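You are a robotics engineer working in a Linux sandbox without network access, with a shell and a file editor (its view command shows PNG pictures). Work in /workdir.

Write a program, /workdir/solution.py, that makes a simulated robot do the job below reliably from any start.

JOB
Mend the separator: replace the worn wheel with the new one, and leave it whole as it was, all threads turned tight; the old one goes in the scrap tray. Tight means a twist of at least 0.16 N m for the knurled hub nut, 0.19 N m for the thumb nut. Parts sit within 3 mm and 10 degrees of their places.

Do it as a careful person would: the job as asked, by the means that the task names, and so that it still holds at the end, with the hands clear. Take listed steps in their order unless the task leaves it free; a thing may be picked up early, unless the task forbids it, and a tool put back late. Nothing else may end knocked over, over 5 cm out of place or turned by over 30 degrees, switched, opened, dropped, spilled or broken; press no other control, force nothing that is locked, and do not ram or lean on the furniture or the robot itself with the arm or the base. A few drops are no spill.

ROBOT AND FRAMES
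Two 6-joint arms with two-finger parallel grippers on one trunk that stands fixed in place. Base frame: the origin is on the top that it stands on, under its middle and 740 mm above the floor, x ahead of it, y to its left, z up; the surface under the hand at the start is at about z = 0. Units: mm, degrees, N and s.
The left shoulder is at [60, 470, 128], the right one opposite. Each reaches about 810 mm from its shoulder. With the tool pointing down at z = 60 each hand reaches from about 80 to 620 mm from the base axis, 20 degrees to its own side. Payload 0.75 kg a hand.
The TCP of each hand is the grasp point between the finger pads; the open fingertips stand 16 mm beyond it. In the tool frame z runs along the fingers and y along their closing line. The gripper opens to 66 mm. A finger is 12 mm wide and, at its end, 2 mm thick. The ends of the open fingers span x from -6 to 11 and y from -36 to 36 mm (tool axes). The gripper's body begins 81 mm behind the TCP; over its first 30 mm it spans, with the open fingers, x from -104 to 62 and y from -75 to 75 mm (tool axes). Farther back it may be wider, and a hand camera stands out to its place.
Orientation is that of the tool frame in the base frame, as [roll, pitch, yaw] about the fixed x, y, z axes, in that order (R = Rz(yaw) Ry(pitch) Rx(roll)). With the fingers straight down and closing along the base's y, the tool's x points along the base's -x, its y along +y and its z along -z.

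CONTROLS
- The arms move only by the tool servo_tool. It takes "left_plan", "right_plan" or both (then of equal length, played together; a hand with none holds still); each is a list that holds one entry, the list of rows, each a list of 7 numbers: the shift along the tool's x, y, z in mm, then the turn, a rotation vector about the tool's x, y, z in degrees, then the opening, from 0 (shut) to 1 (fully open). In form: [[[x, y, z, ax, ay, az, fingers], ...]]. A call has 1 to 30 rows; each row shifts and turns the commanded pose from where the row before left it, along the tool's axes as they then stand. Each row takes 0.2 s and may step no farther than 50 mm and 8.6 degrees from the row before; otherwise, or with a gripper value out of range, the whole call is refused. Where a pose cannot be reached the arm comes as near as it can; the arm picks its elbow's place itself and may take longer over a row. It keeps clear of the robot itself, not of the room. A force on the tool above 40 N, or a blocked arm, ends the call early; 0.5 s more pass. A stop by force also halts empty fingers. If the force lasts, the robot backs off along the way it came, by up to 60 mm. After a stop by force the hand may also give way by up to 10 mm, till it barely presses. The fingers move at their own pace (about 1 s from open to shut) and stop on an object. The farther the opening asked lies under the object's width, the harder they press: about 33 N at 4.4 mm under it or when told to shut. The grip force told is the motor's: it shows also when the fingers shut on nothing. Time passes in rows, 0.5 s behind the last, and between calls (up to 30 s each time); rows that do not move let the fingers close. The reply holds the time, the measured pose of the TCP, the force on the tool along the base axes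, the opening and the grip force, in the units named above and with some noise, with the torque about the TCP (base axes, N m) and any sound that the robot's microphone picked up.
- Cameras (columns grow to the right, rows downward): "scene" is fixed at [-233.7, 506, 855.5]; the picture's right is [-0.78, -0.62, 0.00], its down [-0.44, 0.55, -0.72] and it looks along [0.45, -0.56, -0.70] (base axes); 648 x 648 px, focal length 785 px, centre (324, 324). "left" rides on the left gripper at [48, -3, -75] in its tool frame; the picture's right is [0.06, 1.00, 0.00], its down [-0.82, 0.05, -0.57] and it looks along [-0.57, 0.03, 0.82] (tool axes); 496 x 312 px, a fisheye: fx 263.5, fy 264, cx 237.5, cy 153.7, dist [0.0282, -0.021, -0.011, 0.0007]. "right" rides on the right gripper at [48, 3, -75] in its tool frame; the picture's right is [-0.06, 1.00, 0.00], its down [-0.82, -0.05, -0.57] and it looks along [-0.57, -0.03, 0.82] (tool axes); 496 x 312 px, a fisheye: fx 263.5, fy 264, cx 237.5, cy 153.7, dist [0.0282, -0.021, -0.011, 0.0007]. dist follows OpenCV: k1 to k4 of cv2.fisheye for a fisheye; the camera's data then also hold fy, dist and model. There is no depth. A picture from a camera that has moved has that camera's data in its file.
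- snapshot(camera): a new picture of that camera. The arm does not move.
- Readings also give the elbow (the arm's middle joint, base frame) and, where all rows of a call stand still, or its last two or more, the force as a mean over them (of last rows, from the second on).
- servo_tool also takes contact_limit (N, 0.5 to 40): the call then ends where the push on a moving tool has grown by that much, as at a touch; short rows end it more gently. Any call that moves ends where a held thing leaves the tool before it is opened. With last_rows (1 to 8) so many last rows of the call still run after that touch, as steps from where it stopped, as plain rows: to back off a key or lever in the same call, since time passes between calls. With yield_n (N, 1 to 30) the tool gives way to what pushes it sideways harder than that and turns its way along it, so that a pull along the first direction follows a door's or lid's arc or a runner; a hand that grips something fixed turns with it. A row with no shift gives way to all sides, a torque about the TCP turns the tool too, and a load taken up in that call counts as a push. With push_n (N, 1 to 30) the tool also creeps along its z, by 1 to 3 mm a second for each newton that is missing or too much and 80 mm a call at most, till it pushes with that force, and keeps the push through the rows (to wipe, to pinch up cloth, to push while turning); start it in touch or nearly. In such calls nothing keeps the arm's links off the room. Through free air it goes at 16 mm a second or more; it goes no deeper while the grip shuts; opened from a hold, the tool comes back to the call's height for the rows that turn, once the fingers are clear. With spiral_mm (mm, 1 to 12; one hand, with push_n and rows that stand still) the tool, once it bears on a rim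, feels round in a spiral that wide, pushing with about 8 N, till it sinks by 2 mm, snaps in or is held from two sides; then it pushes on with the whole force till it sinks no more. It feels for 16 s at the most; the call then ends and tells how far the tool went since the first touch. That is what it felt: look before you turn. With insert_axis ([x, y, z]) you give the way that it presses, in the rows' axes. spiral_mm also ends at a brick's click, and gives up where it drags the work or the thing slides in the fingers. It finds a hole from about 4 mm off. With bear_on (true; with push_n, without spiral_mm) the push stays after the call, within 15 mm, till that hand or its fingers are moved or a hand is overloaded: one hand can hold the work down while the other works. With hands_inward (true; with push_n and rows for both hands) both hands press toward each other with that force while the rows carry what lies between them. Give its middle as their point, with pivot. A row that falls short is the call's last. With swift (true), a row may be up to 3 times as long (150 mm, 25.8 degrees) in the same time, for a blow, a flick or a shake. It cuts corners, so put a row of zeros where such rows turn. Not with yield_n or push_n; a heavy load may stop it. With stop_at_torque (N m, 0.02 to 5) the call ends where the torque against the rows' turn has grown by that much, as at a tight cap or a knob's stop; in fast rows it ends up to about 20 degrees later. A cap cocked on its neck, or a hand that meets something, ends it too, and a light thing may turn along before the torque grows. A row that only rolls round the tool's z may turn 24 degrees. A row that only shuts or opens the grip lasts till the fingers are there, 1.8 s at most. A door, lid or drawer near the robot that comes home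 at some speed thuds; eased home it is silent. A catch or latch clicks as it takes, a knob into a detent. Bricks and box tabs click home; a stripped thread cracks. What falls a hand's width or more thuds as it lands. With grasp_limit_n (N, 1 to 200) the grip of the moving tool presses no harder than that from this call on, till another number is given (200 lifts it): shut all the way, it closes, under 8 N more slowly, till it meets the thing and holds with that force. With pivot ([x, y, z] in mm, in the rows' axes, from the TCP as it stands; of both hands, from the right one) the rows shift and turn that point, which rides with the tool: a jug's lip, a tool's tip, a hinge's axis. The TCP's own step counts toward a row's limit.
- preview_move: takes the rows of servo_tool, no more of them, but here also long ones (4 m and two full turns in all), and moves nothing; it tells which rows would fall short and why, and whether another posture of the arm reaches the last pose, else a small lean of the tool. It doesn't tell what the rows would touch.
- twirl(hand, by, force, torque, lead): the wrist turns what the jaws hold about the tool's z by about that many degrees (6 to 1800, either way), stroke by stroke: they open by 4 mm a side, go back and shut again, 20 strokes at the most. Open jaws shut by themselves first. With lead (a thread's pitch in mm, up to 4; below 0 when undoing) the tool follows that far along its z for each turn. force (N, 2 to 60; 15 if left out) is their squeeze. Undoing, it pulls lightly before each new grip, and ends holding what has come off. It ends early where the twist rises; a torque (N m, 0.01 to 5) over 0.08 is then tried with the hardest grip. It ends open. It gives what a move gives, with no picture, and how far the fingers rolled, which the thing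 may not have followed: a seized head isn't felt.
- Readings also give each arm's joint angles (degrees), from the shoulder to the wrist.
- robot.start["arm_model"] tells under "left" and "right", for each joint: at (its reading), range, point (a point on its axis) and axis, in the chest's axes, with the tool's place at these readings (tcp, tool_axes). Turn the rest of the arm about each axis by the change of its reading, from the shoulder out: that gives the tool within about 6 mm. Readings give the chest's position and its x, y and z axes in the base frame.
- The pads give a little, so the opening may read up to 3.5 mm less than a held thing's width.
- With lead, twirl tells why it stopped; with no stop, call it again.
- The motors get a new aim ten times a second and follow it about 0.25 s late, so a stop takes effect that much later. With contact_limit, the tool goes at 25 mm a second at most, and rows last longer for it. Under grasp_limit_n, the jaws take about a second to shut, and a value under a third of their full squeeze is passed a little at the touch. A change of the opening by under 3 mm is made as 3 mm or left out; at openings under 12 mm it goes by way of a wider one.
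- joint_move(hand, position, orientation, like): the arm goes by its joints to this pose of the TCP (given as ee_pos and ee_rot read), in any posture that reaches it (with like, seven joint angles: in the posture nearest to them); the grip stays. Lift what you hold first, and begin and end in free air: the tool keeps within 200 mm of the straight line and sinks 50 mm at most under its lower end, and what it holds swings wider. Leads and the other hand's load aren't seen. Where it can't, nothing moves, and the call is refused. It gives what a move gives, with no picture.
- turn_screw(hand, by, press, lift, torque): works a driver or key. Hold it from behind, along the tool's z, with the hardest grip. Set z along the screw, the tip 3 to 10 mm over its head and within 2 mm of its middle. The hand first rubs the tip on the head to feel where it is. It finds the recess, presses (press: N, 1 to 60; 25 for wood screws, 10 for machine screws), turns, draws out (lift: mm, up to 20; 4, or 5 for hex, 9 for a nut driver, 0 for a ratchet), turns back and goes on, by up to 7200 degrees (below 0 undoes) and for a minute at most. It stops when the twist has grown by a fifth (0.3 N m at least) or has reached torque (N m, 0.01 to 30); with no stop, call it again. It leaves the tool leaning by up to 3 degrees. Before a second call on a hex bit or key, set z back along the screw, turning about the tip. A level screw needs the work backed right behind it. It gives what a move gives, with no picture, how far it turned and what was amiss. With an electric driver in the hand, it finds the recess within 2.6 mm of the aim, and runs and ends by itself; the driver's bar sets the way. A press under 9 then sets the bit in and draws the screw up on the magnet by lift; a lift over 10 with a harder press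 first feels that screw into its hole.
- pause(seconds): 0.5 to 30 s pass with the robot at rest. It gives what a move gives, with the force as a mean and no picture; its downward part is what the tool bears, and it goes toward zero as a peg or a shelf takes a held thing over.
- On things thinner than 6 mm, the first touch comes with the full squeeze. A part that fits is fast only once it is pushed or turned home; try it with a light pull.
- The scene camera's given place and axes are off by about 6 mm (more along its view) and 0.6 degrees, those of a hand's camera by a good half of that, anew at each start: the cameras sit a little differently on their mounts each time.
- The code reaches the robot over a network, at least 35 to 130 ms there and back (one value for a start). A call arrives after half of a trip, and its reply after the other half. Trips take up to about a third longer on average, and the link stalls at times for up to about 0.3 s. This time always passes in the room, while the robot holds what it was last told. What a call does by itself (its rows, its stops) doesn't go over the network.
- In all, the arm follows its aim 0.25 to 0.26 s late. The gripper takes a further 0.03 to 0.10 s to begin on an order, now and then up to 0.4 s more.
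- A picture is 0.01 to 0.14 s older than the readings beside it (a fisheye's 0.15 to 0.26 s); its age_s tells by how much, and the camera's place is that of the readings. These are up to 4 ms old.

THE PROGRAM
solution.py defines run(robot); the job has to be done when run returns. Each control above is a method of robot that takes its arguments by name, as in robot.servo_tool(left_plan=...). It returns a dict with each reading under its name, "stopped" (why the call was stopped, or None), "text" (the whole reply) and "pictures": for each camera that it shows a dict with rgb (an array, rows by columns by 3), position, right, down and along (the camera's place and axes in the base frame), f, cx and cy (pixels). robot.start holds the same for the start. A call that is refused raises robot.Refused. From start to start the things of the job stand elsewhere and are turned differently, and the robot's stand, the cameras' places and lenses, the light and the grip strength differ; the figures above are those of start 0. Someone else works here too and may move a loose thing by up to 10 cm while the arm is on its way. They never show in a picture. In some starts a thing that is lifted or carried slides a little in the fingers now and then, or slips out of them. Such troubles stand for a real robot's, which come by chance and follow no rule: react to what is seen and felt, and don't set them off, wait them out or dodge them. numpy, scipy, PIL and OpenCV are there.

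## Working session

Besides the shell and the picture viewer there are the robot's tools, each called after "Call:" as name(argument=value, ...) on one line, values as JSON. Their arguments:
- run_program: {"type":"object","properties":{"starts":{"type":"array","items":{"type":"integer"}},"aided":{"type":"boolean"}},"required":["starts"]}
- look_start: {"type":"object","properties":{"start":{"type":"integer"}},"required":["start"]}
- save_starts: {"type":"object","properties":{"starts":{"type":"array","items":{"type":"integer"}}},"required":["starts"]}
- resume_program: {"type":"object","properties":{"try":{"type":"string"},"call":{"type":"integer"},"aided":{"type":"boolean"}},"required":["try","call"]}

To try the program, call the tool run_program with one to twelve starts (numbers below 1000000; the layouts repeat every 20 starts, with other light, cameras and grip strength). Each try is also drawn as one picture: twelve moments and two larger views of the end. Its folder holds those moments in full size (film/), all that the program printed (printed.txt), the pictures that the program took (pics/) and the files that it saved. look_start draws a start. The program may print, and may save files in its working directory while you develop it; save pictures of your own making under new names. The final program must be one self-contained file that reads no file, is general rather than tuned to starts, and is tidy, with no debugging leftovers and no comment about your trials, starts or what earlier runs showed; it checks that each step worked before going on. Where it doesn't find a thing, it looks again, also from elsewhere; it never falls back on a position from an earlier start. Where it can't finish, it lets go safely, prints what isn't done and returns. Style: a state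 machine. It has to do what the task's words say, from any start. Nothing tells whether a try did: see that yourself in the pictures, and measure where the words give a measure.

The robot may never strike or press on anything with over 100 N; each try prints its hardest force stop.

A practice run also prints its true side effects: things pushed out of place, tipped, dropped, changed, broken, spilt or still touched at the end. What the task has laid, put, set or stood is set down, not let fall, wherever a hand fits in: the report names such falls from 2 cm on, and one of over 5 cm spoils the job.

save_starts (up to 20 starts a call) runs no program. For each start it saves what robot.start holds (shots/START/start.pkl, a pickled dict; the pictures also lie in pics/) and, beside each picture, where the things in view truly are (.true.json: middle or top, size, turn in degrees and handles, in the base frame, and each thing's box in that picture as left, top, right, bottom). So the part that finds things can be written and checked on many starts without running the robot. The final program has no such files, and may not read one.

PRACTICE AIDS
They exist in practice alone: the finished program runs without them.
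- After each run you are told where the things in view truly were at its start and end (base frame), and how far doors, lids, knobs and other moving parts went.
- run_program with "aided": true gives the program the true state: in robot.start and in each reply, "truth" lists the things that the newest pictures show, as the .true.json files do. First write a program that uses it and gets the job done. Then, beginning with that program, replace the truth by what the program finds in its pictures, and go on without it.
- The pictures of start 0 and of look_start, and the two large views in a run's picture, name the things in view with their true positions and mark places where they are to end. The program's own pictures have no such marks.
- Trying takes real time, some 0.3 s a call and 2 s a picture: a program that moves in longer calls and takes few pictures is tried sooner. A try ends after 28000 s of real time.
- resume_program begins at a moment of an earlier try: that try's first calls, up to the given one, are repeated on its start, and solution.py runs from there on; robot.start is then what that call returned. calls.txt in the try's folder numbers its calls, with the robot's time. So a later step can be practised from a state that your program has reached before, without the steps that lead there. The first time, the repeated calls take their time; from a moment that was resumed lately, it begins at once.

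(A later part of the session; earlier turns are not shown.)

```bash
cd /workdir; cat src/g_bench.py
```

```text
# ------------------------------------------------------------------------------------- bench

WORK_MIDDLE, WORK_REACH = np.array([250.0, 60.0, 0.0]), 380.0     # the part of the table searched
HOVER = 45.0                                # a hand looks at a part from this far off its grasp
TILTS = (0, 20, -20, 38, -38, 45, -45)      # of a hand that takes a part as it lies
# How far a thing may be shifted and turned from where it is thought to be.
ON_TABLE, ON_SEAT, ANYHOW = (4, 4, 1.2, 0.6, 0.6, 8), (0.5, 0.5, 4, 1.5, 1.5, 3), (4, 4, 2.5, 7, 7, 10)
# Looks at the separator that calibrate an arm: how far back, how high, and the hand's yaw.
CALIBRATION = ((45, 225, 0), (85, 190, 0), (50, 195, 50), (50, 195, -60), (35, 185, 0))


def site_of(values):
    x, y, yaw = values[SITE]
    return upright((x, y, 0), yaw)


def stands(placed):
    """Whether a part stands upright on the table, or on the floor of the tray."""
    return lean_of(placed) < 8 and placed[2, 3] < TRAY_FLOOR + 5


def backed_off(tool, distance=HOVER):
    return tool @ pose((0, 0, -distance))


class Bench:
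    """What stands where; how the hands get about in it, and how they find things."""

    def __init__(self, robot):
        self.robot = robot
        self.left, self.right = Arm(robot, "left"), Arm(robot, "right")
        self.trunk = trunk_shape([self.left.shoulder, self.right.shoulder])
        self.base, self.leaflet, self.site = base_shape(), leaflet_shape(), None
        self.tray = Part("scrap tray", tray_shape(), period=180, where=LOST)
        wheel = dict(seat=(0, 0, PLATE_TOP), hold=29, width=30, turns=WHEEL_TURNS, leans=(0, 90, 137, 180))
        self.worn = Part("worn wheel", wheel_shape(27.8), colour=((0, 30), (150, 80)), **wheel)
        self.wheel = Part("new wheel", wheel_shape(28.3, True), period=360, plain=wheel_shape(28.3),
                          colour=((0, 78), (999, 300)), where=LOST, **wheel)
        self.guard = Part("wheel guard", guard_shape(), (0, 0, 112), 31.5, 17.5, period=180)
        thumb = dict(hold=22.5, width=25.5, leans=(0, 47, 90, 180), pitch=1.0, twist=0.19)
        self.thumb_nuts = [Part(f"{side} thumb nut", thumb_nut_shape(), (0, y, 117), **thumb)
                           for side, y in (("right", -POST), ("left", POST))]
        collar = Part("spacer collar", collar_shape(), (0, 0, 72), 19, 25, leans=(0, 90))
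        hub_nut = Part("hub nut", hub_nut_shape(), (0, 0, 83), 21, 29.5, leans=(0, 90), pitch=1.25,
                       twist=0.16, colour=((60, -10), (999, 85)))
        self.stack = [collar, hub_nut, self.guard, *self.thumb_nuts]    # all that follows the wheel
        self.parts = [self.worn, self.wheel, *self.stack]
        self.overview = []                  # the left arm's first views of the table
        self.unknown = []                   # what a hand has met where nothing was known to be

    def seat(self, part, rise=0.0):
        return self.site @ pose(np.add(part.seat, (0, 0, rise)))

    def things(self, but=None):
        """All that is known to stand on the table, as shapes with their poses."""
        known = [] if self.site is None else [(self.base, self.site)]
        return known + [(part.shape, part.pose) for part in (*self.parts, self.tray)
                        if part is not but and part.pose is not None and part.where not in (HELD, LOST)]

    def hiding(self, arm, but):
        """All that may hide a thing from an arm's camera."""
        held = [(arm.load.shape, arm.load_pose)] if arm.load and arm.load is not but else []
        return [(self.trunk, np.eye(4)), *self.things(but), *held]

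    # getting about

    def gap(self, points, but=None):
        """How far these points stay from all that stands about."""
        middle, gaps = points.mean(0), [50.0]
        span = norm(points[:, :2] - middle[:2]).max() + 50
        leaflet = [] if self.site is None else [(self.leaflet, self.site)]
        for shape, placed in [(self.trunk, np.eye(4)), *leaflet, *self.things(but), *self.unknown]:
            if norm(placed[:2, 3] - middle[:2]) < span + shape.radius:
                gaps.append(shape.gap(carry(inverse(placed), points)))
        return min(gaps)

    def hand_gap(self, tool, part, width):
        """The room round a hand that opens on a part; its fingertips need the least."""
        points = hand_points(min(width + 12, FULL_OPEN))
        tips, rest = carry(tool, points[points[:, 2] >= 0]), carry(tool, points[points[:, 2] < 0])
        return min(3 * self.gap(tips, part), self.gap(rest, part), 2 * rest[:, 2].min())

    def route(self, arm, target):
        """Poses that lead to a target: up, across at the lowest clear height or round the pole, down."""
        points = hand_points(min(max(arm.opening, arm.grip * FULL_OPEN), FULL_OPEN))
        if arm.load:
            points = np.vstack([points, carry(arm.offset, arm.load.shape.corners)])

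        def room(tool):
            swept = carry(tool, points)
            return min(self.gap(swept), swept[:, 2].min())

        def at(stop, level):
            x, y, wrist, *tilt = stop
            return arm.within_reach(hand_down((x, y, level), arm.bearing((x, y)) + wrist, tilt))

        def climbs(tool, stop, level):
            rise = at(stop, level)[:3, 3] - tool[:3, 3]
            least = min(room(tool), 2)
            return all(room(shifted(tool, unit(rise) * far)) >= least for far in np.arange(15, norm(rise), 15))

        start, end = (np.r_[one[:2, 3], arm.wrist(one), tilt_of(one)] for one in (arm.pose, target))
        aside = np.maximum((start + end)[:2] / 2, (190, -np.inf))
        detour = [start, np.r_[aside, start[2:]], np.r_[aside, end[2:]], end]
        lowest, best = max(arm.place[2], target[2, 3]), (-1.0, None)
        for level in [lowest, *(z for z in (100, 140, 170, 185, 210) if z > lowest + 5)]:
            if not (climbs(arm.pose, start, level) and climbs(target, end, level)):
                break
            for stops in ([start, end], detour):
                way = [at(start, level)]
                for one, other in zip(stops, stops[1:]):
                    count = int(max(norm((other - one)[:2]) / 30, norm((other - one)[2:]) / 8)) + 1
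                    way += [at(stop, level) for stop in np.linspace(one, other, count + 1)[1:]]
                gap = min(map(room, way))
                if gap > 12:
                    return way
                if gap > best[0] + 1:
                    best = gap, way
        if best[0] < 2:
            raise Trouble(f"there is no clear way to {np.round(target[:3, 3])}")
        return best[1]

    def travel(self, arm, target, rest=0):
        other = self.right if arm is self.left else self.left
        if abs(other.place[1] - other.shoulder[1]) > 120:
            self.withdraw(other)
        self.go(arm, target, rest)

    def go(self, arm, target, rest=0):
        way, here = self.route(arm, target), arm.pose
        way = [one for one in way if min(norm(difference(one, end)) for end in (here, target)) > 4]
        arm.move(*way, target, rest=rest)

    def withdraw(self, arm):
        """Take a hand up in front of its own shoulder, out of the other's way."""
        self.go(arm, hand_down((arm.shoulder[0] + 240, 0.93 * arm.shoulder[1], 270)))

    # looking

    def looks(self, arm, place, height, aside=0.0):
        """Views of a place from above and from several sides, as far as the hand has room."""
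        farthest = WORK_MIDDLE[0] + 90 if self.site is None else self.site[0, 3] + 40
        for yaw in (0, -90, 90, 180):
            spot = np.r_[place[:2], height] + rot((0, 0, yaw)) @ (-30, aside, 0)
            spot[0] = min(spot[0], farthest)
            tool = arm.within_reach(hand_down(spot, yaw), 15)
            eye = inverse(tool @ arm.mount(arm.values))
            column, row = Lens(arm.lens_data).project(carry(eye, place))
            if (arm.reaches(tool, 14) and 20 < column < 476 and 25 < row < 200
                    and self.gap(carry(tool, hand_points(FULL_OPEN))) > 15):
                arm.grip = 0.0 if arm.load else 1.0
                self.travel(arm, tool, rest=2)
                yield arm.view()

    def look_at(self, arm, place, height, aside=0.0):
        for view in self.looks(arm, place, height, aside):
            return view
        raise Trouble(f"the {arm.side} hand can't look at {np.round(place)}")

    def nearer(self, place):
        """The arm that is to look at a place: the left one wherever it gets near."""
        nearest = self.left.within_reach(hand_down((*place[:2], 80)))
        return self.left if norm(nearest[:2, 3] - place[:2]) < 70 else self.right

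    def views(self, near=None):
        """Views of the table, one after the other, each with the middle and reach to search."""
        if near is None:
            yield from ((view, WORK_MIDDLE, WORK_REACH) for view in self.overview)
        else:
            near, arm = np.r_[near[:2], 0], self.nearer(near)
            aside = -170 if arm.load else 0
            yield from ((view, near, 170.0) for view in islice(self.looks(arm, near, 220, aside), 2))
            self.withdraw(arm)
        data = self.robot.snapshot(camera="scene")["pictures"]["scene"]
        yield View(Picture(data), Lens(data), camera_pose(data)), WORK_MIDDLE, WORK_REACH
        for arm, rows in ((self.left, (250, 20)), (self.right, (-200,))):
            for y in rows:
                for x in (360, 260, 160, 70):
                    place = np.array([x, y, 0.0])
                    yield from ((view, place, 260.0) for view in islice(self.looks(arm, place, 220), 1))

    def measure(self, view, part, guess, others):
        """Fit a part near a guess. Gives how well it fits, from 0 to 1, and its pose."""
        shape = part.plain or part.shape
        if not stands(guess):
            placed, support = view.fit(shape, guess, ANYHOW, others, pivot=pose(part.middle(guess)))
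        else:
            placed, support = view.fit(shape, guess, ON_TABLE, others, reaches=(8, 5, 3, 2))
        if stands(placed):
            placed = upright(placed[:3, 3], yaw_of(placed))
            if part.plain and support > 0.5:
                placed = view.best_turn(part.shape, placed, np.arange(0, 360, 2.5))
                placed = view.fit(part.shape, placed, (1, 1, 0.5, 0.1, 0.1, 2), others)[0]
        least, most = part.colour
        colour = view.colour(shape, placed)
        return support * ((least < colour) & (colour < most)).all(), placed

    def vacant(self, part, placed):
        """Whether a part can lie so: in front of the leaflet, in nothing else, and not in the air."""
        middle = part.middle(placed)
        if middle[0] > self.site[0, 3] + 160:
            return False
        corners = carry(placed, part.shape.corners)
        return part is self.tray or (self.gap(middle[None], part) > 1
                                     and min(corners[:, 2].min(), self.gap(corners, part)) < 8)

    def sight(self, arm, view, part, reach):
        """A thing's pose, sought within `reach` of where it was; None if it isn't there."""
        last = part.pose
        middle = part.middle(last) * (1, 1, 0)
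        turns = np.arange(-30, 31, 6) if part.period == 180 or lean_of(last) > 20 else (0,)
        rests = [upright((0, 0, 0), turn) @ shifted(last, -middle) for turn in turns]
        for _, guess in view.search(part.plain or part.shape, middle, reach, rests):
            if self.vacant(part, guess):
                support, placed = self.measure(view, part, guess, self.hiding(arm, part))
                if support > 0.6:
                    return placed
        return None

    def likely(self, arm, view, part, centre, reach, leans):
        """Where, and at what lean, a view may show a part: (merit, pose), the best first."""
        areas = [(centre, reach, leans)]
        if len(leans) > 1 or part is self.guard:
            levels = [PLATE_TOP + 1, PLATE_TOP + 10] + [117.0] * (self.guard.where == SEATED)
            middle = centre if reach < 80 else self.site[:3, 3]
            if norm((centre - self.site[:3, 3])[:2]) < reach + 80:
                areas += [(np.r_[middle[:2], z], min(reach, 80), (*leans, 25)) for z in levels]
        found = []
        for middle, span, tried in areas:
            for lean in tried:
                for score, guess in view.search(part.plain or part.shape, middle, span, part.rests(lean)):
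                    if score > 0.22 and self.vacant(part, guess):
                        support, placed = self.measure(view, part, guess, self.hiding(arm, part))
                        found.append((score + support + 0.05 * stands(placed), placed))
        return sorted(found, key=lambda entry: -entry[0])

    def locate(self, part):
        """Find a thing: near where it was last, then everywhere; then look at it more closely."""
        last = part.pose
        leans = (0,) if last is None else part.leans
        tried = []
        for view, centre, reach in self.views(None if last is None else last[:3, 3]):
            for merit, guess in self.likely(self.left, view, part, centre, reach, leans)[:3]:
                place = part.middle(guess)
                if merit < 0.95 or any(norm(place - one) < 25 for one in tried):
                    continue
                tried.append(place)
                arm = self.ready(self.nearer(place))
                height, aside = max(place[2] + 100, 165), -170 if arm.load else 0
                for close in islice(self.looks(arm, place, height, aside), 2):
                    found = self.likely(arm, close, part, place * (1, 1, 0), 40, leans)
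                    if found and found[0][0] > 1.05:
                        return found[0][1]
        raise Trouble(f"the {part.name} can't be found")

    def see_seated(self, view, part, rises=(0.0,)):
        """How far a part stands above its seat, on its peg; None if it isn't seen there."""
        shape, others = part.plain or part.shape, self.things(part)
        fits = [view.fit(shape, self.seat(part, rise), ON_SEAT, others) for rise in rises]
        placed, support = max(fits, key=lambda fit: fit[1])
        return placed[2, 3] - part.seat[2] if support > 0.6 and lean_of(placed) < 6 else None

    def see_grip(self, arm):
        """Measure the part in the fingers; whether it could be made out."""
        view, part, tool = arm.view(), arm.load, arm.pose
        guess, pinch = arm.load_pose, tool @ pose((0, 0, TIP - 3))
        marked = part.period and lean_of(guess) < 20
        shape = part.shape if marked else part.plain or part.shape
        shifts = grid((4.8, 0.6), (1.2, 0.6), (9, 1.5))
        scores = view.scores([(shape, guess)], shifts @ tool[:3, :3].T) - 0.004 * norm(shifts)
        start = shifts[scores.argmax()]
        if marked:
            moved = shifted(guess, tool[:3, :3] @ start)
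            guess = shifted(view.best_turn(shape, moved, np.arange(-12, 12.1, 1.5)), -tool[:3, :3] @ start)
        placed, support = view.fit(shape, guess, (3, 1, 4, 1.5, 4, 3), (), start, pinch)
        change = difference(placed, guess)
        if abs(change[2]) < 1.8 and norm(change[3:5]) < 3:
            placed, support = view.fit(shape, guess, (2, 1, 0.6, 0.7, 0.7, 3), (), start * (1, 1, 0), pinch)
        if support > 0.5:
            arm.offset = inverse(tool) @ placed
        return support > 0.5

    def in_tray(self, part):
        return (np.abs(carry(inverse(self.tray.pose), part.middle(part.pose))) < (50, 65, 35)).all()

    def note(self, part, placed):
        """Note where a thing was seen, and what that means for it."""
        if placed is None:
            part.where = LOST
            return
        part.pose, part.where = placed, LOOSE
        if part is self.worn and self.in_tray(part):
            part.where = SCRAPPED
        elif part is not self.tray and (self.in_tray(part) or self.fitting_grasp(part, placed) is None):
            part.where = ASTRAY

    # the separator

    def find_separator(self):
        """Find the separator by its guard, and calibrate the left arm on it."""
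        guard = pose(self.guard.seat)
        rests = [upright((0, 0, guard[2, 3]), yaw) for yaw in range(-18, 19, 6)]
        start = self.left.view(self.robot.start["pictures"]["left"]), WORK_MIDDLE, WORK_REACH
        for view, centre, reach in chain([start], self.views()):
            for score, guess in view.search(self.guard.shape, centre, reach, rests, 1):
                if score > 0.5 and self.calibrate(self.left, guess @ inverse(guard)):
                    return
        raise Trouble("the separator can't be found")

    def calibrate(self, arm, guess):
        """Calibrate an arm on views of the separator; the left one also fixes its place."""
        before = arm.values.copy(), arm.covariance.copy()
        mounted = [part for part in self.parts if part.where == SEATED]
        sought = self.guard if self.guard in mounted else None

        def things(values, _):
            site = site_of(values)
            return [(part.shape, site @ pose(part.seat)) for part in mounted] + [(self.base, site)]

        arm.values[SITE] = *guess[:2, 3], yaw_of(guess)
        if arm is self.right:
            arm.covariance[SITE, SITE] = np.diag([1.5, 1.5, 0.3]) ** 2
        good, taken = 0, []
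        for back, height, turn in CALIBRATION:
            site = site_of(arm.values)
            yaw = turn if arm is self.left else 70 + 0.7 * turn
            place = carry(site @ upright((0, 0, 0), yaw), (-back, 0, height))
            arm.grip = 1.0
            self.travel(arm, arm.within_reach(hand_down(place, yaw_of(site) + yaw), 15), rest=2)
            view, start = arm.view(), arm.values.copy()
            taken.append((view, arm.joints))
            if not good:
                shifts = grid((39, 1.5), (39, 1.5), (16, 4))
                mark = (sought.shape, site @ pose(sought.seat)) if sought else (self.base, site)
                shift = shifts[view.scores([mark], shifts, most=80).argmax()]
                start[SITE][:2] += shift[:2]
                start[STAND][0] -= shift[2]
            reaches = (10, 8, 6, 4, 3, 2, 2) if good < 2 else (6, 4, 3, 2, 2)
            good += arm.learn(view.picture, things, start, reaches)
        if good < 4:
            arm.values, arm.covariance = before
            return False
        if arm is self.left:
            self.site = site_of(arm.values)
            self.overview = [View(view.picture, view.lens, arm.true_pose(joints) @ arm.mount(arm.values))
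                             for view, joints in (taken[2], taken[3], taken[0])]
            for part in mounted:
                part.pose = self.seat(part)
        arm.calibrated = True
        return True

    def ready(self, arm):
        if not arm.calibrated and not self.calibrate(arm, self.site):
            raise Trouble(f"the {arm.side} arm can't be calibrated")
        return arm

    # choosing

    def feasible(self, arm, part, tool, width, room=8.0):
        return (arm.reaches(tool) and arm.reaches(backed_off(tool))
                and self.hand_gap(tool, part, width) > room)

    def fitting_grasp(self, part, placed):
        """A pose in which the left hand can take a standing part, and then put it on."""
        seat = self.seat(part)
        for turn in part.turns if stands(placed) else ():
            tool = part.grasp(placed, yaw_of(placed) + turn)
            if (self.feasible(self.left, part, tool, part.width)
                    and (not part.period or self.left.reaches(part.grasp(seat, yaw_of(seat) + turn)))):
                return tool
        return None

    def any_grasp(self, arm, part, placed, room):
        """A tool pose on a part, as nearly from its top as there is room for, and the width there."""
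        axis = placed[:3, 2]
        if norm(axis[:2]) < 0.4:
            yaws = arm.bearing(placed[:3, 3]) + np.array(ANY_TURN)
        else:
            turns = (0, 180, 90, -90) if abs(axis[2]) < 0.4 else (0, 180)
            yaws = np.degrees(np.arctan2(axis[1], axis[0])) + np.array(turns)
        grasps = [part.pinch(placed, yaw, tilt) for yaw in yaws for tilt in TILTS]
        for tool, width in sorted(grasps, key=lambda grasp: round(self.askew(part, placed, grasp[0]) / 6)):
            if self.feasible(arm, part, tool, width, room):
                return tool, width
        return None

    def rough_grasp(self, part):
        """An arm that gets at a part as it lies, its tool pose, and the width there."""
        for room in (10, 3):
            grasps = [(arm, self.any_grasp(arm, part, part.pose, room)) for arm in (self.left, self.right)]
            grasps = [(arm, *grasp) for arm, grasp in grasps if grasp]
            if grasps:
                return min(grasps, key=lambda grasp: round(self.askew(part, part.pose, grasp[1]) / 12))
        raise Trouble(f"no hand gets at the {part.name}")

    @staticmethod
    def askew(part, placed, tool):
        """The angle between the fingers and the way down a part's axis."""
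        angle = 180 - lean_of(inverse(tool) @ placed)
        return min(angle, 180 - angle) if part.leans[-1] == 90 else angle

    def releases(self, arm):
        """How the held part can be set down, as (its pose on letting go, its pose at rest).

        It is turned toward upright as far as the table leaves room for the tilted hand; failing that,
        onto its side.
        """
        part, tool = arm.load, hand_down((0, 0, 0))
        held, hand = tool @ arm.offset, hand_points(arm.opening + 14)
        if part.leans[-1] == 90 and held[2, 2] < 0:
            held = held @ pose(2 * part.shape.middle, (180, 0, 0))
            arm.offset = inverse(tool) @ held
        axis = held[:3, 2]
        for goal, slack in (((0, 0, 1), 30), (unit(axis * (1, 1, 0)), 8), ((0, 0, -1), 30), (axis, 1)):
            angle = np.degrees(np.arccos(np.clip(axis @ goal, -1, 1)))
            pivot = unit(np.cross(axis, goal))
            for turn in np.arange(min(angle, 51), angle - slack, -3):
                placed = part.grounded(pose(turn=turn * pivot) @ held)
                if carry(placed @ inverse(arm.offset), hand[hand[:, 2] < 0])[:, 2].min() > 9:
                    rest = part.grounded(pose(turn=angle * pivot) @ held)
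                    yield [shifted(one, -part.middle(one) * (1, 1, 0)) for one in (placed, rest)]
                    break

    def free_spot(self, arm):
        """Where to set the held part down: on the robot's side of the separator, with room round it."""
        part, centre = arm.load, self.site[:3, 3]
        spots = centre + grid((280, 20), (280, 20), (0, 1))
        spots = spots[(spots[:, 0] > 50) & (spots[:, 0] < centre[0] + 20)]
        spots = sorted(spots, key=lambda spot: norm(spot - centre - (-40, 40, 0)))
        spots = [spot for spot in spots if self.gap(spot + np.array([(0, 0, 5), (0, 0, 20)])) > 40]
        for room, (release, rest) in product((32, 12), self.releases(arm)):
            for spot, yaw in product(spots, range(0, -360, -45)):
                placed, resting = upright(spot, yaw) @ release, upright(spot, yaw) @ rest
                if (self.gap(carry(resting, part.shape.corners)) > room
                        and self.feasible(arm, part, placed @ inverse(arm.offset), arm.span, room / 2.5)
                        and (room < 20 or self.handy(part, resting))):
                    return placed, resting
        raise Trouble(f"there is no room for the {part.name}")

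    def handy(self, part, placed):
        """Whether a part that lies so can be taken as is needed next, and is in no other's way."""
        if stands(placed):
            if self.fitting_grasp(part, placed) is None:
                return False
        else:
            grasp = self.any_grasp(self.left, part, placed, 8)
            if grasp is None or self.askew(part, placed, grasp[0]) > lean_of(placed) - 35:
                return False
        self.unknown.append((part.shape, placed))
        sooner = [other for other in self.parts[:self.parts.index(part)] if other.where == LOOSE]
        free = all(self.fitting_grasp(other, other.pose) is not None for other in sooner)
        self.unknown.pop()
        return free
```

```bash
cd /workdir; cat src/h_job.py
```

```text
# --------------------------------------------------------------------------------------- job

THREAD_TURNS = 6.0                          # a nut leaves its thread after about so many turns
STROKE = 2 * WRIST_LIMIT
TWIST_MARGIN = 0.10                         # nuts are turned this much tighter than they must be
SEAT_MARGIN = 3.2                           # a part measured higher than this isn't on its seat
MOST_TROUBLES, MOST_REPEATS, MOST_STEPS = 20, 4, 200


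class Job:
    """The state machine. Each state is a method, and returns the next one, or None at the end."""

    def __init__(self, robot):
        self.robot, self.bench = robot, Bench(robot)
        self.arm, self.part = self.bench.left, None     # the arm at work, and the part in question
        self.drags = []                     # the wrist's own friction, as read in free turns

    def run(self):
        state, troubles = self.survey, Counter()
        for _ in range(MOST_STEPS):
            try:
                state = state()
            except (Trouble, self.robot.Refused) as trouble:
                print(f"{state.__name__}: {trouble}")
                troubles[str(trouble)] += 1
                hopeless = troubles[str(trouble)] >= MOST_REPEATS or sum(troubles.values()) > MOST_TROUBLES
                state = None if hopeless else self.recover
            if state is None:
                break
        self.finish()

    # states

    def survey(self):
        """Calibrate the hand cameras, and find the separator."""
        bench = self.bench
        for arm in (bench.left, bench.right):
            if not arm.find_fingers(self.robot.start["pictures"][arm.side]):
                bench.withdraw(arm)
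                if not arm.find_fingers():
                    raise Trouble(f"the {arm.side} camera doesn't see its fingers")
        bench.find_separator()
        return self.choose

    def choose(self):
        """Pick the next step from where the parts are."""
        bench = self.bench
        if bench.site is None:
            return self.survey
        self.arm = bench.left
        clamped = [bench.guard for nut in bench.thumb_nuts if nut.where == SEATED]
        for where, part in product((LOST, ASTRAY), (bench.tray, *bench.parts)):
            if part.where == where and (where == LOST or part not in clamped):
                self.part = part
                return self.find if where == LOST else self.fetch
        due = [part for part in (bench.wheel, *bench.stack) if not part.done]
        above = [part for part in bench.parts if due and part.where == SEATED
                 and (part is bench.worn or part.seat[2] > due[0].seat[2])]
        if above:
            self.part = above[-1]
            return self.unscrew if self.part.pitch else self.lift_off
        if bench.worn.where != SCRAPPED:
            self.part = bench.worn
            return self.fetch
        if not due:
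            return self.inspect
        self.part = due[0]
        return self.screw_down if self.part.where == SEATED else self.fetch

    def find(self):
        """Look for a thing whose place isn't known: on its peg, if it was near that, or elsewhere."""
        bench, part = self.bench, self.part
        seat = bench.seat(part)[:3, 3]
        if part is not bench.tray and part.pose is not None and norm(part.pose[:2, 3] - seat[:2]) < 25:
            view = bench.look_at(bench.left, seat, max(part.peg + 55, 170))
            rise = bench.see_seated(view, part, range(0, 17, 4))
            if rise is not None:
                return self.found_on_peg(rise)
        bench.note(part, bench.locate(part))
        return self.choose

    def unscrew(self):
        """Turn a nut back, stroke by stroke, till a light pull lifts it."""
        arm, part = self.arm, self.part
        part.tight = False
        self.approach(arm.bearing(part.pose[:3, 3]) - WRIST_LIMIT)
        for _ in range(13):
            self.regrip(-WRIST_LIMIT)
            arm.roll(STROKE)
            if arm.moment[2] > -0.2:
                self.follow_thread(STROKE)
            if self.turns_left() > 0.85 * THREAD_TURNS and self.comes_free():
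                return self.draw_off
        raise Trouble(f"the {part.name} doesn't come off")

    def lift_off(self):
        """Take hold of a part that only rests on its seat."""
        part = self.part
        yaw = yaw_of(part.pose) + part.turns[0]
        self.approach(yaw)
        self.arm.settle(part.grasp(part.pose, yaw))
        self.close_on_part(part.width)
        return self.draw_off

    def draw_off(self):
        """Draw the gripped part up, clear of its stud or spindle."""
        bench, arm, part = self.bench, self.arm, self.part
        self.take_up()
        above = bench.seat(part, part.peg + 10 - part.seat[2])
        arm.move(part.grasp(above, yaw_of(arm.pose)), step=5)
        return self.scrap if part is bench.worn else self.park

    def park(self):
        """Set the held part down on a free spot of the table, as nearly upright as can be."""
        placed, resting = self.bench.free_spot(self.arm)
        try:
            self.set_down(placed, resting)
        except Trouble:
            if self.arm.load:
                self.bench.unknown.append((self.part.shape, resting))
            raise
        return self.choose

    def scrap(self):
        """Set the worn wheel down in the scrap tray."""
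        bench, arm, part, tray = self.bench, self.arm, self.part, self.bench.tray
        bench.note(tray, bench.sight(arm, bench.look_at(arm, tray.pose[:3, 3], 175, -170), tray, 20))
        if tray.where == LOST:
            bench.note(tray, bench.locate(tray))
        for turn in ANY_TURN:
            held = hand_down((0, 0, 0), yaw_of(tray.pose) + turn) @ arm.offset
            placed = part.grounded(shifted(held, tray.pose[:3, 3] - part.middle(held)), TRAY_FLOOR)
            if bench.feasible(arm, part, placed @ inverse(arm.offset), arm.span):
                self.set_down(placed, placed)
                return self.choose
        raise Trouble("the hand has no room at the scrap tray")

    def fetch(self):
        """Look at a part from close by, and pick it up."""
        bench, part = self.bench, self.part
        tool = bench.fitting_grasp(part, part.pose) if part.where == LOOSE else None
        direct = tool is not None
        arm, tool, width = (bench.left, tool, part.width) if direct else bench.rough_grasp(part)
        self.arm = bench.ready(arm)
        arm.grip = (width + 16) / FULL_OPEN
        bench.travel(arm, backed_off(tool), rest=2)
        last, seen = part.pose, bench.sight(arm, arm.view(), part, 22)
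        bench.note(part, seen)
        if seen is None:
            return self.choose
        shift, turn = part.middle(seen) - part.middle(last), difference(seen, last)[5]
        if norm(shift) > 8 or abs(turn) > (8 if stands(seen) else 20):
            return self.choose
        tool = shifted(tool, shift, (0, 0, turn))
        arm.grip = (width + 12) / FULL_OPEN
        arm.move(backed_off(tool, 20))
        self.reach_round(tool)
        arm.settle(tool)
        self.close_on_part(width)
        self.take_up()
        arm.move(backed_off(arm.pose, 32), step=12)
        if part is bench.worn and arm is bench.left:
            return self.scrap
        return self.put_on if direct else self.park

    def put_on(self):
        """Thread the held part over its stud or spindle, and push it down as far as it goes."""
        bench, arm, part = self.bench, self.arm, self.part
        seat = bench.seat(part)
        hand = arm.bearing(seat[:3, 3]) + WRIST_LIMIT if part.pitch else yaw_of(seat)
        yaw = yaw_of(seat) if part.period else hand - yaw_of(arm.pose) + yaw_of(arm.load_pose)

        def tool(height):
            return upright((*seat[:2, 3], height), yaw) @ inverse(arm.offset)

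        def rise():
            return arm.load_pose[2, 3] - seat[2, 3]

        bench.travel(arm, tool(part.peg + 18), rest=1)
        bench.see_grip(arm)
        if (abs(arm.offset[2, 3] - part.hold) > 5 or lean_of(arm.offset) < 175
                or part.pitch and norm(arm.offset[:2, 3]) > 2.8):
            print(f"the {part.name} sits badly in the fingers")
            return self.park
        arm.move(tool(part.peg + 5), step=8)
        arm.settle(tool(part.peg + 4), within=0.8, height=2.8)
        if part.pitch:
            arm.push(8, spiral_mm=3)
            return self.start_thread
        arm.push(6)
        if rise() > PIN_TOP - PLATE_TOP + 2.5 or rise() > SEAT_MARGIN and part is not bench.wheel:
            arm.push(8, spiral_mm=3.5)
        for turn in (6, -12, 19, -26) if part is bench.wheel else ():
            if rise() > SEAT_MARGIN:        # it rests on the drive pin: feel for the pin's hole
                arm.roll(turn, step=1.0, push_n=6, stop_at_torque=0.2)
                arm.push(8)
        if rise() > SEAT_MARGIN:
            raise Trouble(f"the {part.name} stops above its seat")
        self.let_go()
        return self.check_seated

    def start_thread(self):
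        """Give a nut its first turn under a light push, and try it with a pull."""
        arm, part = self.arm, self.part
        offset, arm.load = arm.offset, None
        part.where, part.pose = SEATED, self.bench.seat(part, THREAD_TURNS * part.pitch)
        arm.roll(-WRIST_LIMIT - arm.wrist(arm.pose), step=16, push_n=5, stop_at_torque=0.15)
        if arm.stopped:
            print(f"the {part.name} is cocked on its thread")
            return self.unscrew
        if not arm.opening > part.width - 6:
            part.where = LOST
        elif self.comes_free():
            arm.load, arm.offset, part.where = part, offset, HELD
        else:
            self.follow_thread(-STROKE)
            return self.screw_down
        raise Trouble(f"the {part.name} hasn't taken its thread")

    def screw_down(self):
        """Run a nut down with a light grip till the twist rises; then turn it tight."""
        arm, part = self.arm, self.part
        if norm(arm.place - part.grasp(part.pose, 0)[:3, 3]) > 8:
            self.approach(arm.bearing(part.pose[:3, 3]) + WRIST_LIMIT)
        early = 0
        for _ in range(10):
            self.regrip(WRIST_LIMIT, force=14)
            arm.roll(-STROKE, step=20, stop_at_torque=0.1)
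            self.follow_thread(arm.wrist(arm.pose) - WRIST_LIMIT)
            stiff = arm.stopped or arm.moment[2] > self.drag() + 0.1
            if stiff and self.turns_left() > 2:
                early += 1
                if early > 2:
                    break
            elif (stiff or self.turns_left() == 0) and self.tighten():
                part.tight = True
                self.let_go()
                return self.check_seated
        part.where = LOST
        raise Trouble(f"the {part.name} doesn't run down")

    def check_seated(self):
        """See from above how the part just put on sits."""
        bench, part = self.bench, self.part
        rise = bench.see_seated(self.arm.view(), part)
        if rise is None or rise > SEAT_MARGIN:
            view = bench.look_at(self.arm, part.pose[:3, 3], 185)
            rise = bench.see_seated(view, part, (0, 4, 8))
        if rise is None:
            part.where, part.tight = LOST, False
            raise Trouble(f"the {part.name} isn't seen on its seat")
        return self.choose if rise < SEAT_MARGIN else self.found_on_peg(rise)

    def inspect(self):
        """A last look at the guard with its nuts, and at the worn wheel in the tray."""
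        bench, arm = self.bench, self.arm
        view = bench.look_at(arm, bench.guard.pose[:3, 3], 195)
        for part in (bench.guard, *bench.thumb_nuts):
            if bench.see_seated(view, part) is None:
                part.where, part.tight = LOST, False
                raise Trouble(f"the {part.name} isn't seen on its seat")
        view = bench.look_at(arm, bench.tray.pose[:3, 3], 175)
        for part in (bench.tray, bench.worn):
            bench.note(part, bench.sight(arm, view, part, 30))
        return None if bench.worn.where == SCRAPPED and bench.tray.where == LOOSE else self.choose

    def recover(self):
        """After a trouble: draw the hand back, and carry on with what it still holds."""
        arm = self.arm
        if not arm.load and arm.grip == 0:
            arm.open(arm.opening + 12, grasp_limit_n=200)
        arm.move(arm.within_reach(backed_off(arm.pose, np.clip(175 - arm.place[2], 0, 65))), step=6)
        if not arm.load:
            return self.choose
        self.part = arm.load
        return self.park

    def finish(self):
        """Set down what is still held, take the hands clear, and tell what isn't done."""
        bench = self.bench
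        steps = [self.recover] if self.arm.grip == 0 else []
        steps += [self.park] if self.arm.load else []
        for step in (*steps, partial(bench.withdraw, bench.left), partial(bench.withdraw, bench.right)):
            try:
                step()
            except (Trouble, self.robot.Refused) as trouble:
                print(f"finish: {trouble}")
        undone = [] if bench.worn.where == SCRAPPED else ["the worn wheel isn't in the scrap tray"]
        for part in (bench.wheel, *bench.stack):
            if part.where != SEATED:
                undone.append(f"the {part.name} isn't on its seat")
            elif part.pitch and not part.tight:
                undone.append(f"the {part.name} hasn't been turned tight")
        print("Not done: " + "; ".join(undone) + "." if undone else "The separator is mended.")

    # what several states share

    def found_on_peg(self, rise):
        """Note how high a part was seen on its peg. One that isn't down is taken off again."""
        part = self.part
        part.where, part.tight = SEATED, False
        if rise < SEAT_MARGIN:
            part.pose = self.bench.seat(part)
            return self.choose
        print(f"the {part.name} stands {rise:.0f} mm above its seat")
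        part.pose = self.bench.seat(part, rise)
        return self.unscrew if part.pitch else self.lift_off

    def approach(self, yaw):
        """Bring the open fingers down round the part on its peg."""
        arm, part = self.arm, self.part
        if arm.grip == 0:
            arm.open(part.width + 12)
        arm.grip = (part.width + 12) / FULL_OPEN
        self.bench.travel(arm, part.grasp(part.pose, yaw, 22))
        self.reach_round(part.grasp(part.pose, yaw))

    def reach_round(self, tool):
        """Go the last bit to a grasp, feeling for anything in the way."""
        self.arm.lower(tool, tool[2, 3] + 4, limit=12)
        if self.arm.place[2] > tool[2, 3] + 5:
            self.part.where = LOST
            raise Trouble(f"the fingers met something above the {self.part.name}")

    def close_on_part(self, width, force=200):
        self.arm.shut(force)
        if not width - 6 < self.arm.opening < width + 2.5:
            self.part.where, self.part.tight = LOST, False
            raise Trouble(f"the fingers missed the {self.part.name}")

    def take_up(self):
        """Note that the gripped part now goes with the hand, midway between the fingers."""
        arm, part = self.arm, self.part
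        arm.load, part.where = part, HELD
        arm.offset = inverse(arm.pose) @ part.pose
        arm.offset[1, 3] -= part.middle(arm.offset)[1]

    def let_go(self):
        arm, part = self.arm, self.part
        arm.open(part.width + 16, grasp_limit_n=200)
        part.where, part.pose = SEATED, self.bench.seat(part)
        arm.settle(part.grasp(part.pose, yaw_of(arm.pose)), within=3, height=8)
        arm.move(part.grasp(part.pose, yaw_of(arm.pose), 40), step=15, rest=1)

    def set_down(self, placed, resting):
        """Lower the held part into a pose, let go, and look at it."""
        bench, arm, part = self.bench, self.arm, self.part
        in_hand = inverse(arm.offset)

        def tool(above):
            return shifted(placed, (0, 0, above)) @ in_hand

        def height():
            return carry(arm.load_pose, part.shape.corners)[:, 2].min() - level

        level = carry(placed, part.shape.corners)[:, 2].min()
        bench.travel(arm, tool(34 if level > 1 else 22), rest=1)
        bench.see_grip(arm)
        floor = arm.place[2] - height()
        arm.lower(shifted(tool(0), (0, 0, floor - tool(0)[2, 3] - 8)), floor + 2.5)
        if height() > 9:
            raise Trouble(f"something is in the way of the {part.name} at {np.round(placed[:2, 3])}")
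        part.pose = shifted(resting, (part.middle(arm.load_pose) - part.middle(placed)) * (1, 1, 0))
        part.where = LOOSE
        arm.open(arm.opening + 15)
        arm.move(backed_off(arm.pose), step=15, rest=1)
        bench.note(part, bench.sight(arm, arm.view(), part, 20))

    def regrip(self, wrist, force=200):
        """Let go of the nut, turn the wrist to this angle, and take the nut again."""
        arm, part = self.arm, self.part
        if arm.grip == 0:
            arm.open(part.width + 11)
        turn = wrist - arm.wrist(arm.pose)
        if abs(turn) > 5:
            arm.roll(turn)
        if abs(turn) > 90:
            self.drags.append(-arm.moment[2] * np.sign(turn))
        arm.settle(part.grasp(part.pose, yaw_of(arm.pose)), within=1.2, height=1.5, tries=4)
        self.close_on_part(part.width, force)

    def drag(self):
        return max(float(np.mean(self.drags)), 0.03) if self.drags else 0.08

    def turns_left(self):
        """How many turns a nut stands above its seat."""
        return (self.part.pose[2, 3] - self.part.seat[2]) / self.part.pitch

    def follow_thread(self, turn):
        """Note how far a nut has risen, or sunk, by a turn."""
        turns = np.clip(self.turns_left() + turn / 360, 0, THREAD_TURNS)
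        self.part.pose = self.bench.seat(self.part, turns * self.part.pitch)

    def comes_free(self):
        """Pull lightly at the gripped nut; whether it came up."""
        arm, part = self.arm, self.part
        start, pulled = arm.place, 0.0
        for pull in (4.5, 2, 2, 2, 2, 2):
            arm.nudge((0, 0, pull))
            pulled += pull
            if arm.place[2] > start[2] + 2.5:
                part.pose = shifted(part.pose, arm.place - start)
                return True
            if arm.force[2] < -10:
                break
        arm.nudge((0, 0, -pulled), step=6)
        return False

    def tighten(self):
        """Turn the nut on in small steps with the full grip; whether the twist has reached its goal.

        Where the fingers slip short of the margin, a twist well above the least will do.
        """
        arm, part = self.arm, self.part
        self.regrip(max(arm.wrist(arm.pose), 45))
        least, twists = part.twist + self.drag(), [0.0]
        while arm.wrist(arm.pose) > 10 - WRIST_LIMIT and sum(twist > least for twist in twists) < 25:
            arm.roll(-np.clip((least + TWIST_MARGIN - twists[-1]) / 0.04, 2, 7), step=3.5, rest=3)
            twists.append(arm.moment[2])
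            if np.mean(twists[-2:]) > least + TWIST_MARGIN:
                return True
        return np.mean(sorted(twists)[-10:]) > least + TWIST_MARGIN / 2


def run(robot):
    Job(robot).run()
```

```bash
cd /workdir; cat dev/trace.py dev/hooks.py dev/build.py dev/off.py dev/ed.py; cat /tmp/t1.py; cat /tmp/s1.py
```

```text
# ---- dev tracing
def _fmt(a): return np.array2string(np.asarray(a),precision=1,suppress_small=True,separator=',').replace(' ','')
def _P(T): return None if T is None else _fmt(np.r_[T[:3,3],yaw_of(T),lean_of(T)])
def _truth(robot,part):
    key={'hub nut':'knurled hub nut'}.get(part.name,'thumb nut' if 'thumb' in part.name else part.name)
    return ' '.join(f"T{_fmt(t['centre'][:2])}z{t['foot_top_z'][0]:.0f}y{t['yaw']:.0f}t{t['tilt']}" for t in (robot.truth or []) if t['name']==key and 'centre' in t)
def _state(job):
    b=job.bench
    return dict(site=b.site,parts=[(p.where,p.pose,p.tight) for p in (*b.parts,b.tray)],drags=job.drags,arm=job.arm.side,part=job.part and job.part.name,
        arms={a.side:dict({k:getattr(a,k) for k in('values','covariance','calibrated','grip','span','offset','command','joints','opening','force','moment')},load=a.load and a.load.name) for a in(b.left,b.right)})
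def _restore(job,s):
    b=job.bench; b.site=s['site']; job.drags=s['drags']; names={p.name:p for p in (*b.parts,b.tray)}
    for p,v in zip((*b.parts,b.tray),s['parts']): p.where,p.pose,p.tight=v
    for a in(b.left,b.right):
        a.__dict__.update(s['arms'][a.side]); a.load=names.get(a.load)
    job.arm=getattr(b,s['arm']); job.part=names.get(s['part'])
STATES='survey find unscrew lift_off draw_off park scrap fetch put_on start_thread screw_down check_seated inspect recover finish'.split()
def _wrap_state(name):
    f=getattr(Job,name)
    def g(self):
        r=self.robot
        print(f'== {name} [{self.part and self.part.name}] call {r.n} t {r.t:.0f} cpu {time.process_time():.0f}',flush=True)
        os.makedirs('states',exist_ok=True); pickle.dump((name,_state(self)),open(f'states/{r.n}_{name}.pkl','wb'))
        if 'BEFORE' in globals():
            other=BEFORE(self,name)
            if other is not None: return other if other else None
        return f(self)
    g.__name__=name; setattr(Job,name,g)
for _n in dir(Job):
    if _n in STATES or _n in globals().get('MORE_STATES',()): _wrap_state(_n)
def _after(cls,name,say):
    f=getattr(cls,name)
    def g(self,*a,**k):
        out=f(self,*a,**k); s=say(self,out,*a,**k)
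        if s: print('   '+s,flush=True)
        return out
    setattr(cls,name,g)
_last={}
def _fit_say(v,out,shape,guess,spread,*a,**k):
    _last.setdefault('all',[]).append(f'sup {out[1]:.2f} d{_fmt(difference(out[0],guess))}'); _last['v']=(v,shape,out[0])
def _pic(tag,robot,shown=None):
    if 'v' in _last:
        v,shape,P=_last.pop('v'); os.makedirs('seen',exist_ok=True); cv2.imwrite(f'seen/{robot.n:03}_{tag}.jpg',overlay(v.picture,v.lens,v.near([(shape,P if shown is None else shown)]))[...,::-1])
    return ' | '.join(_last.pop('all',[])[-4:])
_after(View,'fit',_fit_say)
_after(View,'colour',lambda v,out,*a:_last.setdefault('all',[]).append('col'+_fmt(out)))
_after(Bench,'sight',lambda b,out,arm,view,part,reach:f"sight [{b.robot.n}] {arm.side} {part.name} -> {_P(out)} {_truth(b.robot,part)} {_pic('sight',b.robot)}")
_after(Bench,'likely',lambda b,out,arm,view,part,*a:f"likely [{b.robot.n}] {part.name} -> {[(round(m,2),_P(T)) for m,T in out[:3]]} {_truth(b.robot,part)} {_pic('likely',b.robot,out[0][1] if out else None) and ''}")
_after(Bench,'note',lambda b,out,part,placed:f"note {part.name} {part.where}" if part.where!=LOOSE else None)
_after(Bench,'free_spot',lambda b,out,arm:f"spot {_P(out[0])} rest {_P(out[1])}")
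_after(Bench,'see_seated',lambda b,out,view,part,*a,**k:f"seated {part.name} -> {out} {_truth(b.robot,part)} {_pic('seated',b.robot)}")
_after(Bench,'see_grip',lambda b,out,arm:f"grip [{b.robot.n}] {out} off {_fmt(arm.offset[:3,3])} at {_P(arm.load_pose)} {_truth(b.robot,arm.load)} {_pic('grip',b.robot)}")
_after(Bench,'calibrate',lambda b,out,arm,guess:f"calibrate {arm.side} {out} {_fmt(arm.values)} {_truth(b.robot,b.guard)}")
def _rd(a):
    T=a.pose; s=f"[{a.robot.n}] tcp {_fmt(T[:3,3])} w {a.wrist(T):.0f} op {a.opening} F {_fmt(a.force)} Mz {a.moment[2]:.2f}"
    if a.load: s+=f' load {_fmt(a.load_pose[:3,3])}'
    return s+(' STOP' if a.stopped else '')
_after(Arm,'lower',lambda a,out,t,*x,**k:f"lower {_rd(a)} err {_fmt(difference(a.pose,t))}")
_after(Arm,'nudge',lambda a,out,s,*x,**k:f"nudge {_fmt(s)} {_rd(a)}")
_after(Arm,'roll',lambda a,out,s,*x,**k:f"roll {s:.0f} {_rd(a)}" if a.grip==0 else None)
_after(Arm,'shut',lambda a,out,*x,**k:f"shut {_rd(a)} sq {a.robot.last[a.side+'_finger_force']}")
_after(Arm,'settle',lambda a,out,t,within=.7,*x,**k:f"settle [{a.robot.n}] err {_fmt(difference(a.pose,t))}" if within<1 else None)
_after(Arm,'push',lambda a,out,f,**k:f"push {f} {k} {_rd(a)}")
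def run(robot):
    robot=Recorder(robot); resume=globals().get('RESUME')
    if resume:
        folder,n,name=resume; now=robot.start; robot.start=pickle.load(open(f'/workdir/runs/{folder}/start.pkl','rb')); robot.n=n
    pickle.dump(robot.start,open('start.pkl','wb'))
    job=Job(robot)
    if resume:
        _restore(job,pickle.load(open(f'/workdir/runs/{folder}/states/{n}_{name}.pkl','rb'))[1]); job.survey=getattr(job,name)
    job.run(); print('drags',_fmt(np.array(job.drags)*100),'END t',robot.t,'cpu',round(time.process_time()))
MOST_TROUBLES=globals().get('DEV_TROUBLES',8)

# ---- dev hooks
import pickle, os, time, sys
np.set_printoptions(precision=2,suppress=True,linewidth=200)
class Recorder:
    def __init__(s,robot):
        s.robot=robot; s.start=robot.start; s.Refused=robot.Refused; s.n=0; s.f=open('log.pkl','wb'); pickle.dump(('start',{},robot.start),s.f); s.truth=robot.start.get('truth'); s.t=0; s.last=robot.start
    def __getattr__(s,name):
        def call(**kw):
            r=getattr(s.robot,name)(**kw); s.n+=1; pickle.dump((name,kw,r),s.f); s.f.flush()
            if r.get('truth'): s.truth=r['truth']
            if 't' in r: s.t=r['t']; s.last=r
            extra=[l for l in r['text'].split('\n') if not l.startswith(('left_','right_','chest','t:','taken','stops so far','left joints allow','right joints allow','hardest press'))]
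            if extra and not (r['stopped'] and 'asked' in r['stopped']): print('   [%d %s]'%(s.n,name),(r['stopped'] or ' | '.join(extra))[:300])
            return r
        return call
def overlay(picture,lens,things,scale=2):
    img=cv2.resize((255*np.clip(picture.rgb/230,0,1)**.8).astype(np.uint8),None,fx=scale,fy=scale,interpolation=cv2.INTER_CUBIC)
    for i in range(len(things)):
        for p in seen_edges(picture,lens,things,i)[1]:
            cv2.circle(img,tuple(np.round(((p+.5)*scale-.5)*16).astype(int)),14,[(0,255,0),(255,0,255),(255,255,0),(0,255,255)][i%4],-1,cv2.LINE_AA,4)
    return img
def save_img(name,img): cv2.imwrite(name,img[...,::-1])
def read_log(path):
    out=[]
    with open(path,'rb') as f:
        while True:
            try: out.append(pickle.load(f))
            except EOFError: return out
import sys,glob
files=sorted(glob.glob('/workdir/src/*.py'))
lib=''.join(open(f).read() for f in files)
open('/workdir/dev/lib.py','w').write(lib+open('/workdir/dev/hooks.py').read())
if len(sys.argv)>1 and sys.argv[1]=='lib': sys.exit()
out=lib
if len(sys.argv)>1: out+=open('/workdir/dev/hooks.py').read()+''.join(open(f).read() for f in sys.argv[1:])
open('/workdir/solution.py','w').write(out.rstrip()+'\n')
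import sys,glob,pickle; sys.path.insert(0,'/workdir/dev')
from lib import *
class Fake:
    Refused=Exception
    def __init__(s,start): s.start=start
_logs={}
def log(run):
    if run not in _logs:
        _logs.clear(); _logs[run]=read_log(f'/workdir/runs/{run}/log.pkl')
    return _logs[run]
def states(run):
    return sorted((int(f.split('/')[-1].split('_')[0]),f) for f in glob.glob(f'/workdir/runs/{run}/states/*.pkl'))
def bench_at(run,n,after=False):
    """Bench with the state saved last before call n (or first after), arms at the readings of call n."""
    L=log(run); b=Bench(Fake(pickle.load(open(f'/workdir/runs/{run}/start.pkl','rb'))))
    S=states(run); f=[f for k,f in S if k>=n][0] if after else [f for k,f in S if k<n][-1]
    s=pickle.load(open(f,'rb'))[1]; b.site=s['site']; names={p.name:p for p in (*b.parts,b.tray)}
    for p,v in zip((*b.parts,b.tray),s['parts']): p.where,p.pose,p.tight=v[:3]
    m=n
    while 'left_ee_pos' not in L[m][2]: m-=1
    for a in (b.left,b.right):
        a.__dict__.update(s['arms'][a.side]); a.load=names.get(a.load); a.take(dict(stopped=None,text='',**{k:v for k,v in L[m][2].items() if k not in('stopped','text')}))
    return b
def view_at(run,n,after=False):
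    b=bench_at(run,n,after); r=log(run)[n][2]; side=list(r['pictures'])[0]; d=r['pictures'][side]
    if side=='scene': return b,None,View(Picture(d),Lens(d),camera_pose(d))
    arm=getattr(b,side); return b,arm,arm.view(d)
def snaps(run): return [n for n,(name,kw,r) in enumerate(log(run)) if name=='snapshot']
def rectify(view,frame,half,z=0,res=6):
    """Picture of the plane at height z of a frame; x up, y left."""
    a=np.arange(half,-half,-1/res); X,Y=np.meshgrid(a,a,indexing='ij'); P=carry(view.to_camera@frame,np.stack([X,Y,0*X+z],-1))
    px=view.lens.project(P).astype(np.float32); img=cv2.remap(view.picture.rgb,px,None,cv2.INTER_CUBIC)
    return (255*np.clip(img/230,0,1)**.8).astype(np.uint8)
def tile(imgs,cols):
    h=max(i.shape[0] for i in imgs); w=max(i.shape[1] for i in imgs); rows=-(-len(imgs)//cols); out=np.zeros((h*rows,w*cols,3),np.uint8)
    for k,i in enumerate(imgs): out[k//cols*h:k//cols*h+i.shape[0],k%cols*w:k%cols*w+i.shape[1]]=i
    return out
def sub(p,*pairs):
    p='/workdir/'+p; s=open(p).read()
    for a,b in pairs:
        assert s.count(a)==1,(p,a,s.count(a)); s=s.replace(a,b)
    open(p,'w').write(s)
def between(p,a,b,new):
    p='/workdir/'+p; s=open(p).read(); assert s.count(a)==1,(a,s.count(a)); i=s.index(a); j=s.index(b,i) if b else len(s)
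    open(p,'w').write(s[:i]+new+s[j:])
from off import *
import time
W={0:(160,-38,-178),1:(105,2,92),2:(147,7,-55),3:(163,59,120),4:(315,-177,-176),5:(263,-109,111),6:(219,29,80),7:(199,147,-30),8:(277,-82,-87),9:(204,-112,33),10:(333,-132,-110),11:(379,-141,-127),12:(286,-115,164),13:(377,-129,119),14:(283,-118,-139),15:(243,193,-20),16:(156,-88,31),17:(337,-144,-71),18:(174,68,54),19:(366,-135,4)}
def put(arm,T):
    q=arm.joints
    for sh in np.linspace(0,1,9)[1:]:
        pass
    arm.joints=arm.solve(T,q)
def walk(b,arm,T):
    for one in [*b.route(arm,T),T]:
        here=arm.pose; d=difference(one,here)
        for sh in (.25,.5,.75,1): arm.joints=arm.solve(shifted(here,sh*d[:3],sh*d[3:]),arm.joints)
        assert ((arm.joints>arm.limits[:,0])&(arm.joints<arm.limits[:,1])).all(),('limit',arm.joints)
def carry_to(b,arm,p,tool,width):
    arm.opening=width+12; arm.grip=0; walk(b,arm,backed_off(tool)); walk(b,arm,tool)
    arm.load=p; arm.offset=inverse(tool)@p.pose; p.where=HELD; arm.opening=arm.span=width-2
    arm.joints=arm.solve(backed_off(tool,32),arm.joints)
    pl,rest=b.free_spot(arm); T=pl@inverse(arm.offset); walk(b,arm,shifted(T,(0,0,22))); arm.load=None; arm.joints=arm.solve(backed_off(T),arm.joints); b.note(p,rest); return rest
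for s,(x,y,yaw) in W.items():
    if len(sys.argv)>1 and str(s) not in sys.argv[1:]: continue
    X=230 if s in(5,15,16) else 280 if s in (0,13) else 330
    b=Bench(Fake(pickle.load(open(f'shots/{s}/start.pkl','rb'))))
    b.site=upright((X,60,0)); b.tray.pose=upright((X+10,320,0)); b.tray.where=LOOSE
    for p in b.parts:
        if p.where==SEATED: p.pose=b.seat(p)
    t0=time.process_time()
    b.note(b.wheel,upright((x,y,0),yaw+90))
    msg=f'{s} {b.wheel.where}'
    try:
        if b.wheel.where==ASTRAY:
            arm,tool,width=b.rough_grasp(b.wheel); msg+=f' {arm.side[0]} t{tilt_of(tool)[1]:.0f}'
            rest=carry_to(b,arm,b.wheel,tool,width); msg+=f'->{(rest[:2,3]-(X,60)).astype(int)}{b.wheel.where[0]}'
            walk(b,arm,hand_down((arm.shoulder[0] + 240, 0.93 * arm.shoulder[1], 270)))
        arm=b.left
        for p in b.stack[::-1]:
            rest=carry_to(b,arm,p,p.grasp(p.pose,0),p.width); msg+=f' {(rest[:2,3]-(X,60)).round().astype(int)}{p.where[0]}'
        b.worn.where=SCRAPPED; b.worn.pose=upright((X+10,320,4))
        for p in (b.wheel,*b.stack):
            tool=b.fitting_grasp(p,p.pose); arm.opening=p.width+16; walk(b,arm,backed_off(tool)); arm.joints=arm.solve(backed_off(tool,32),arm.joints)
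            arm.load=p; arm.offset=inverse(tool)@p.pose; p.where=HELD; arm.opening=p.width; seat=b.seat(p)
            yw=0 if p.period else (arm.bearing(seat[:3,3])+WRIST_LIMIT if p.pitch else 0)-yaw_of(arm.pose)+yaw_of(arm.load_pose)
            walk(b,arm,upright((*seat[:2,3],p.peg+18),yw)@inverse(arm.offset)); arm.load=None; p.where=SEATED; p.pose=seat
        msg+=' ok'
    except (Trouble,AssertionError,TypeError) as e: msg+=' TROUBLE '+p.name+' '+str(e)
    print(msg,f'{time.process_time()-t0:.0f}s',flush=True)
import re,glob,sys
run=sys.argv[1]; want=sys.argv[2]
for f in sorted(glob.glob(f'/workdir/runs/{run}_start*/printed.txt')+glob.glob(f'/workdir/runs/{run}_start*/trace.txt')):
    t=open(f).read(); s=f.split('/')[-2][9:]
    for blk in re.split(r'(?m)^(?===)',t):
        if blk.startswith('== put_on') and want in blk.split('\n')[0]:
            o=[]
            for l in blk.split('\n')[1:]:
                l=l.strip()
                if l.startswith('settle'): o.append('e'+l.split('err ')[1])
                elif l.startswith('push'):
                    m=re.search(r'push (\d+) (\{.*?\}).*F (\S+) Mz (\S+) load \[.*,(\S+)\]( STOP)?',l); o.append(('SP' if 'spiral' in m[2] else 'P')+f' z{m[5]} F{m[3]}'+('!' if m[6] else ''))
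                elif 'first touch' in l: o.append(l.split('touch: ')[1].replace(' ',''))
                elif l.startswith(('roll','lower')): o.append(re.sub(r'tcp.*Mz','Mz',l)[:70])
                elif l and not l.startswith(('grip','[')): o.append(l[:60])
            print(s,' '.join(o))
```

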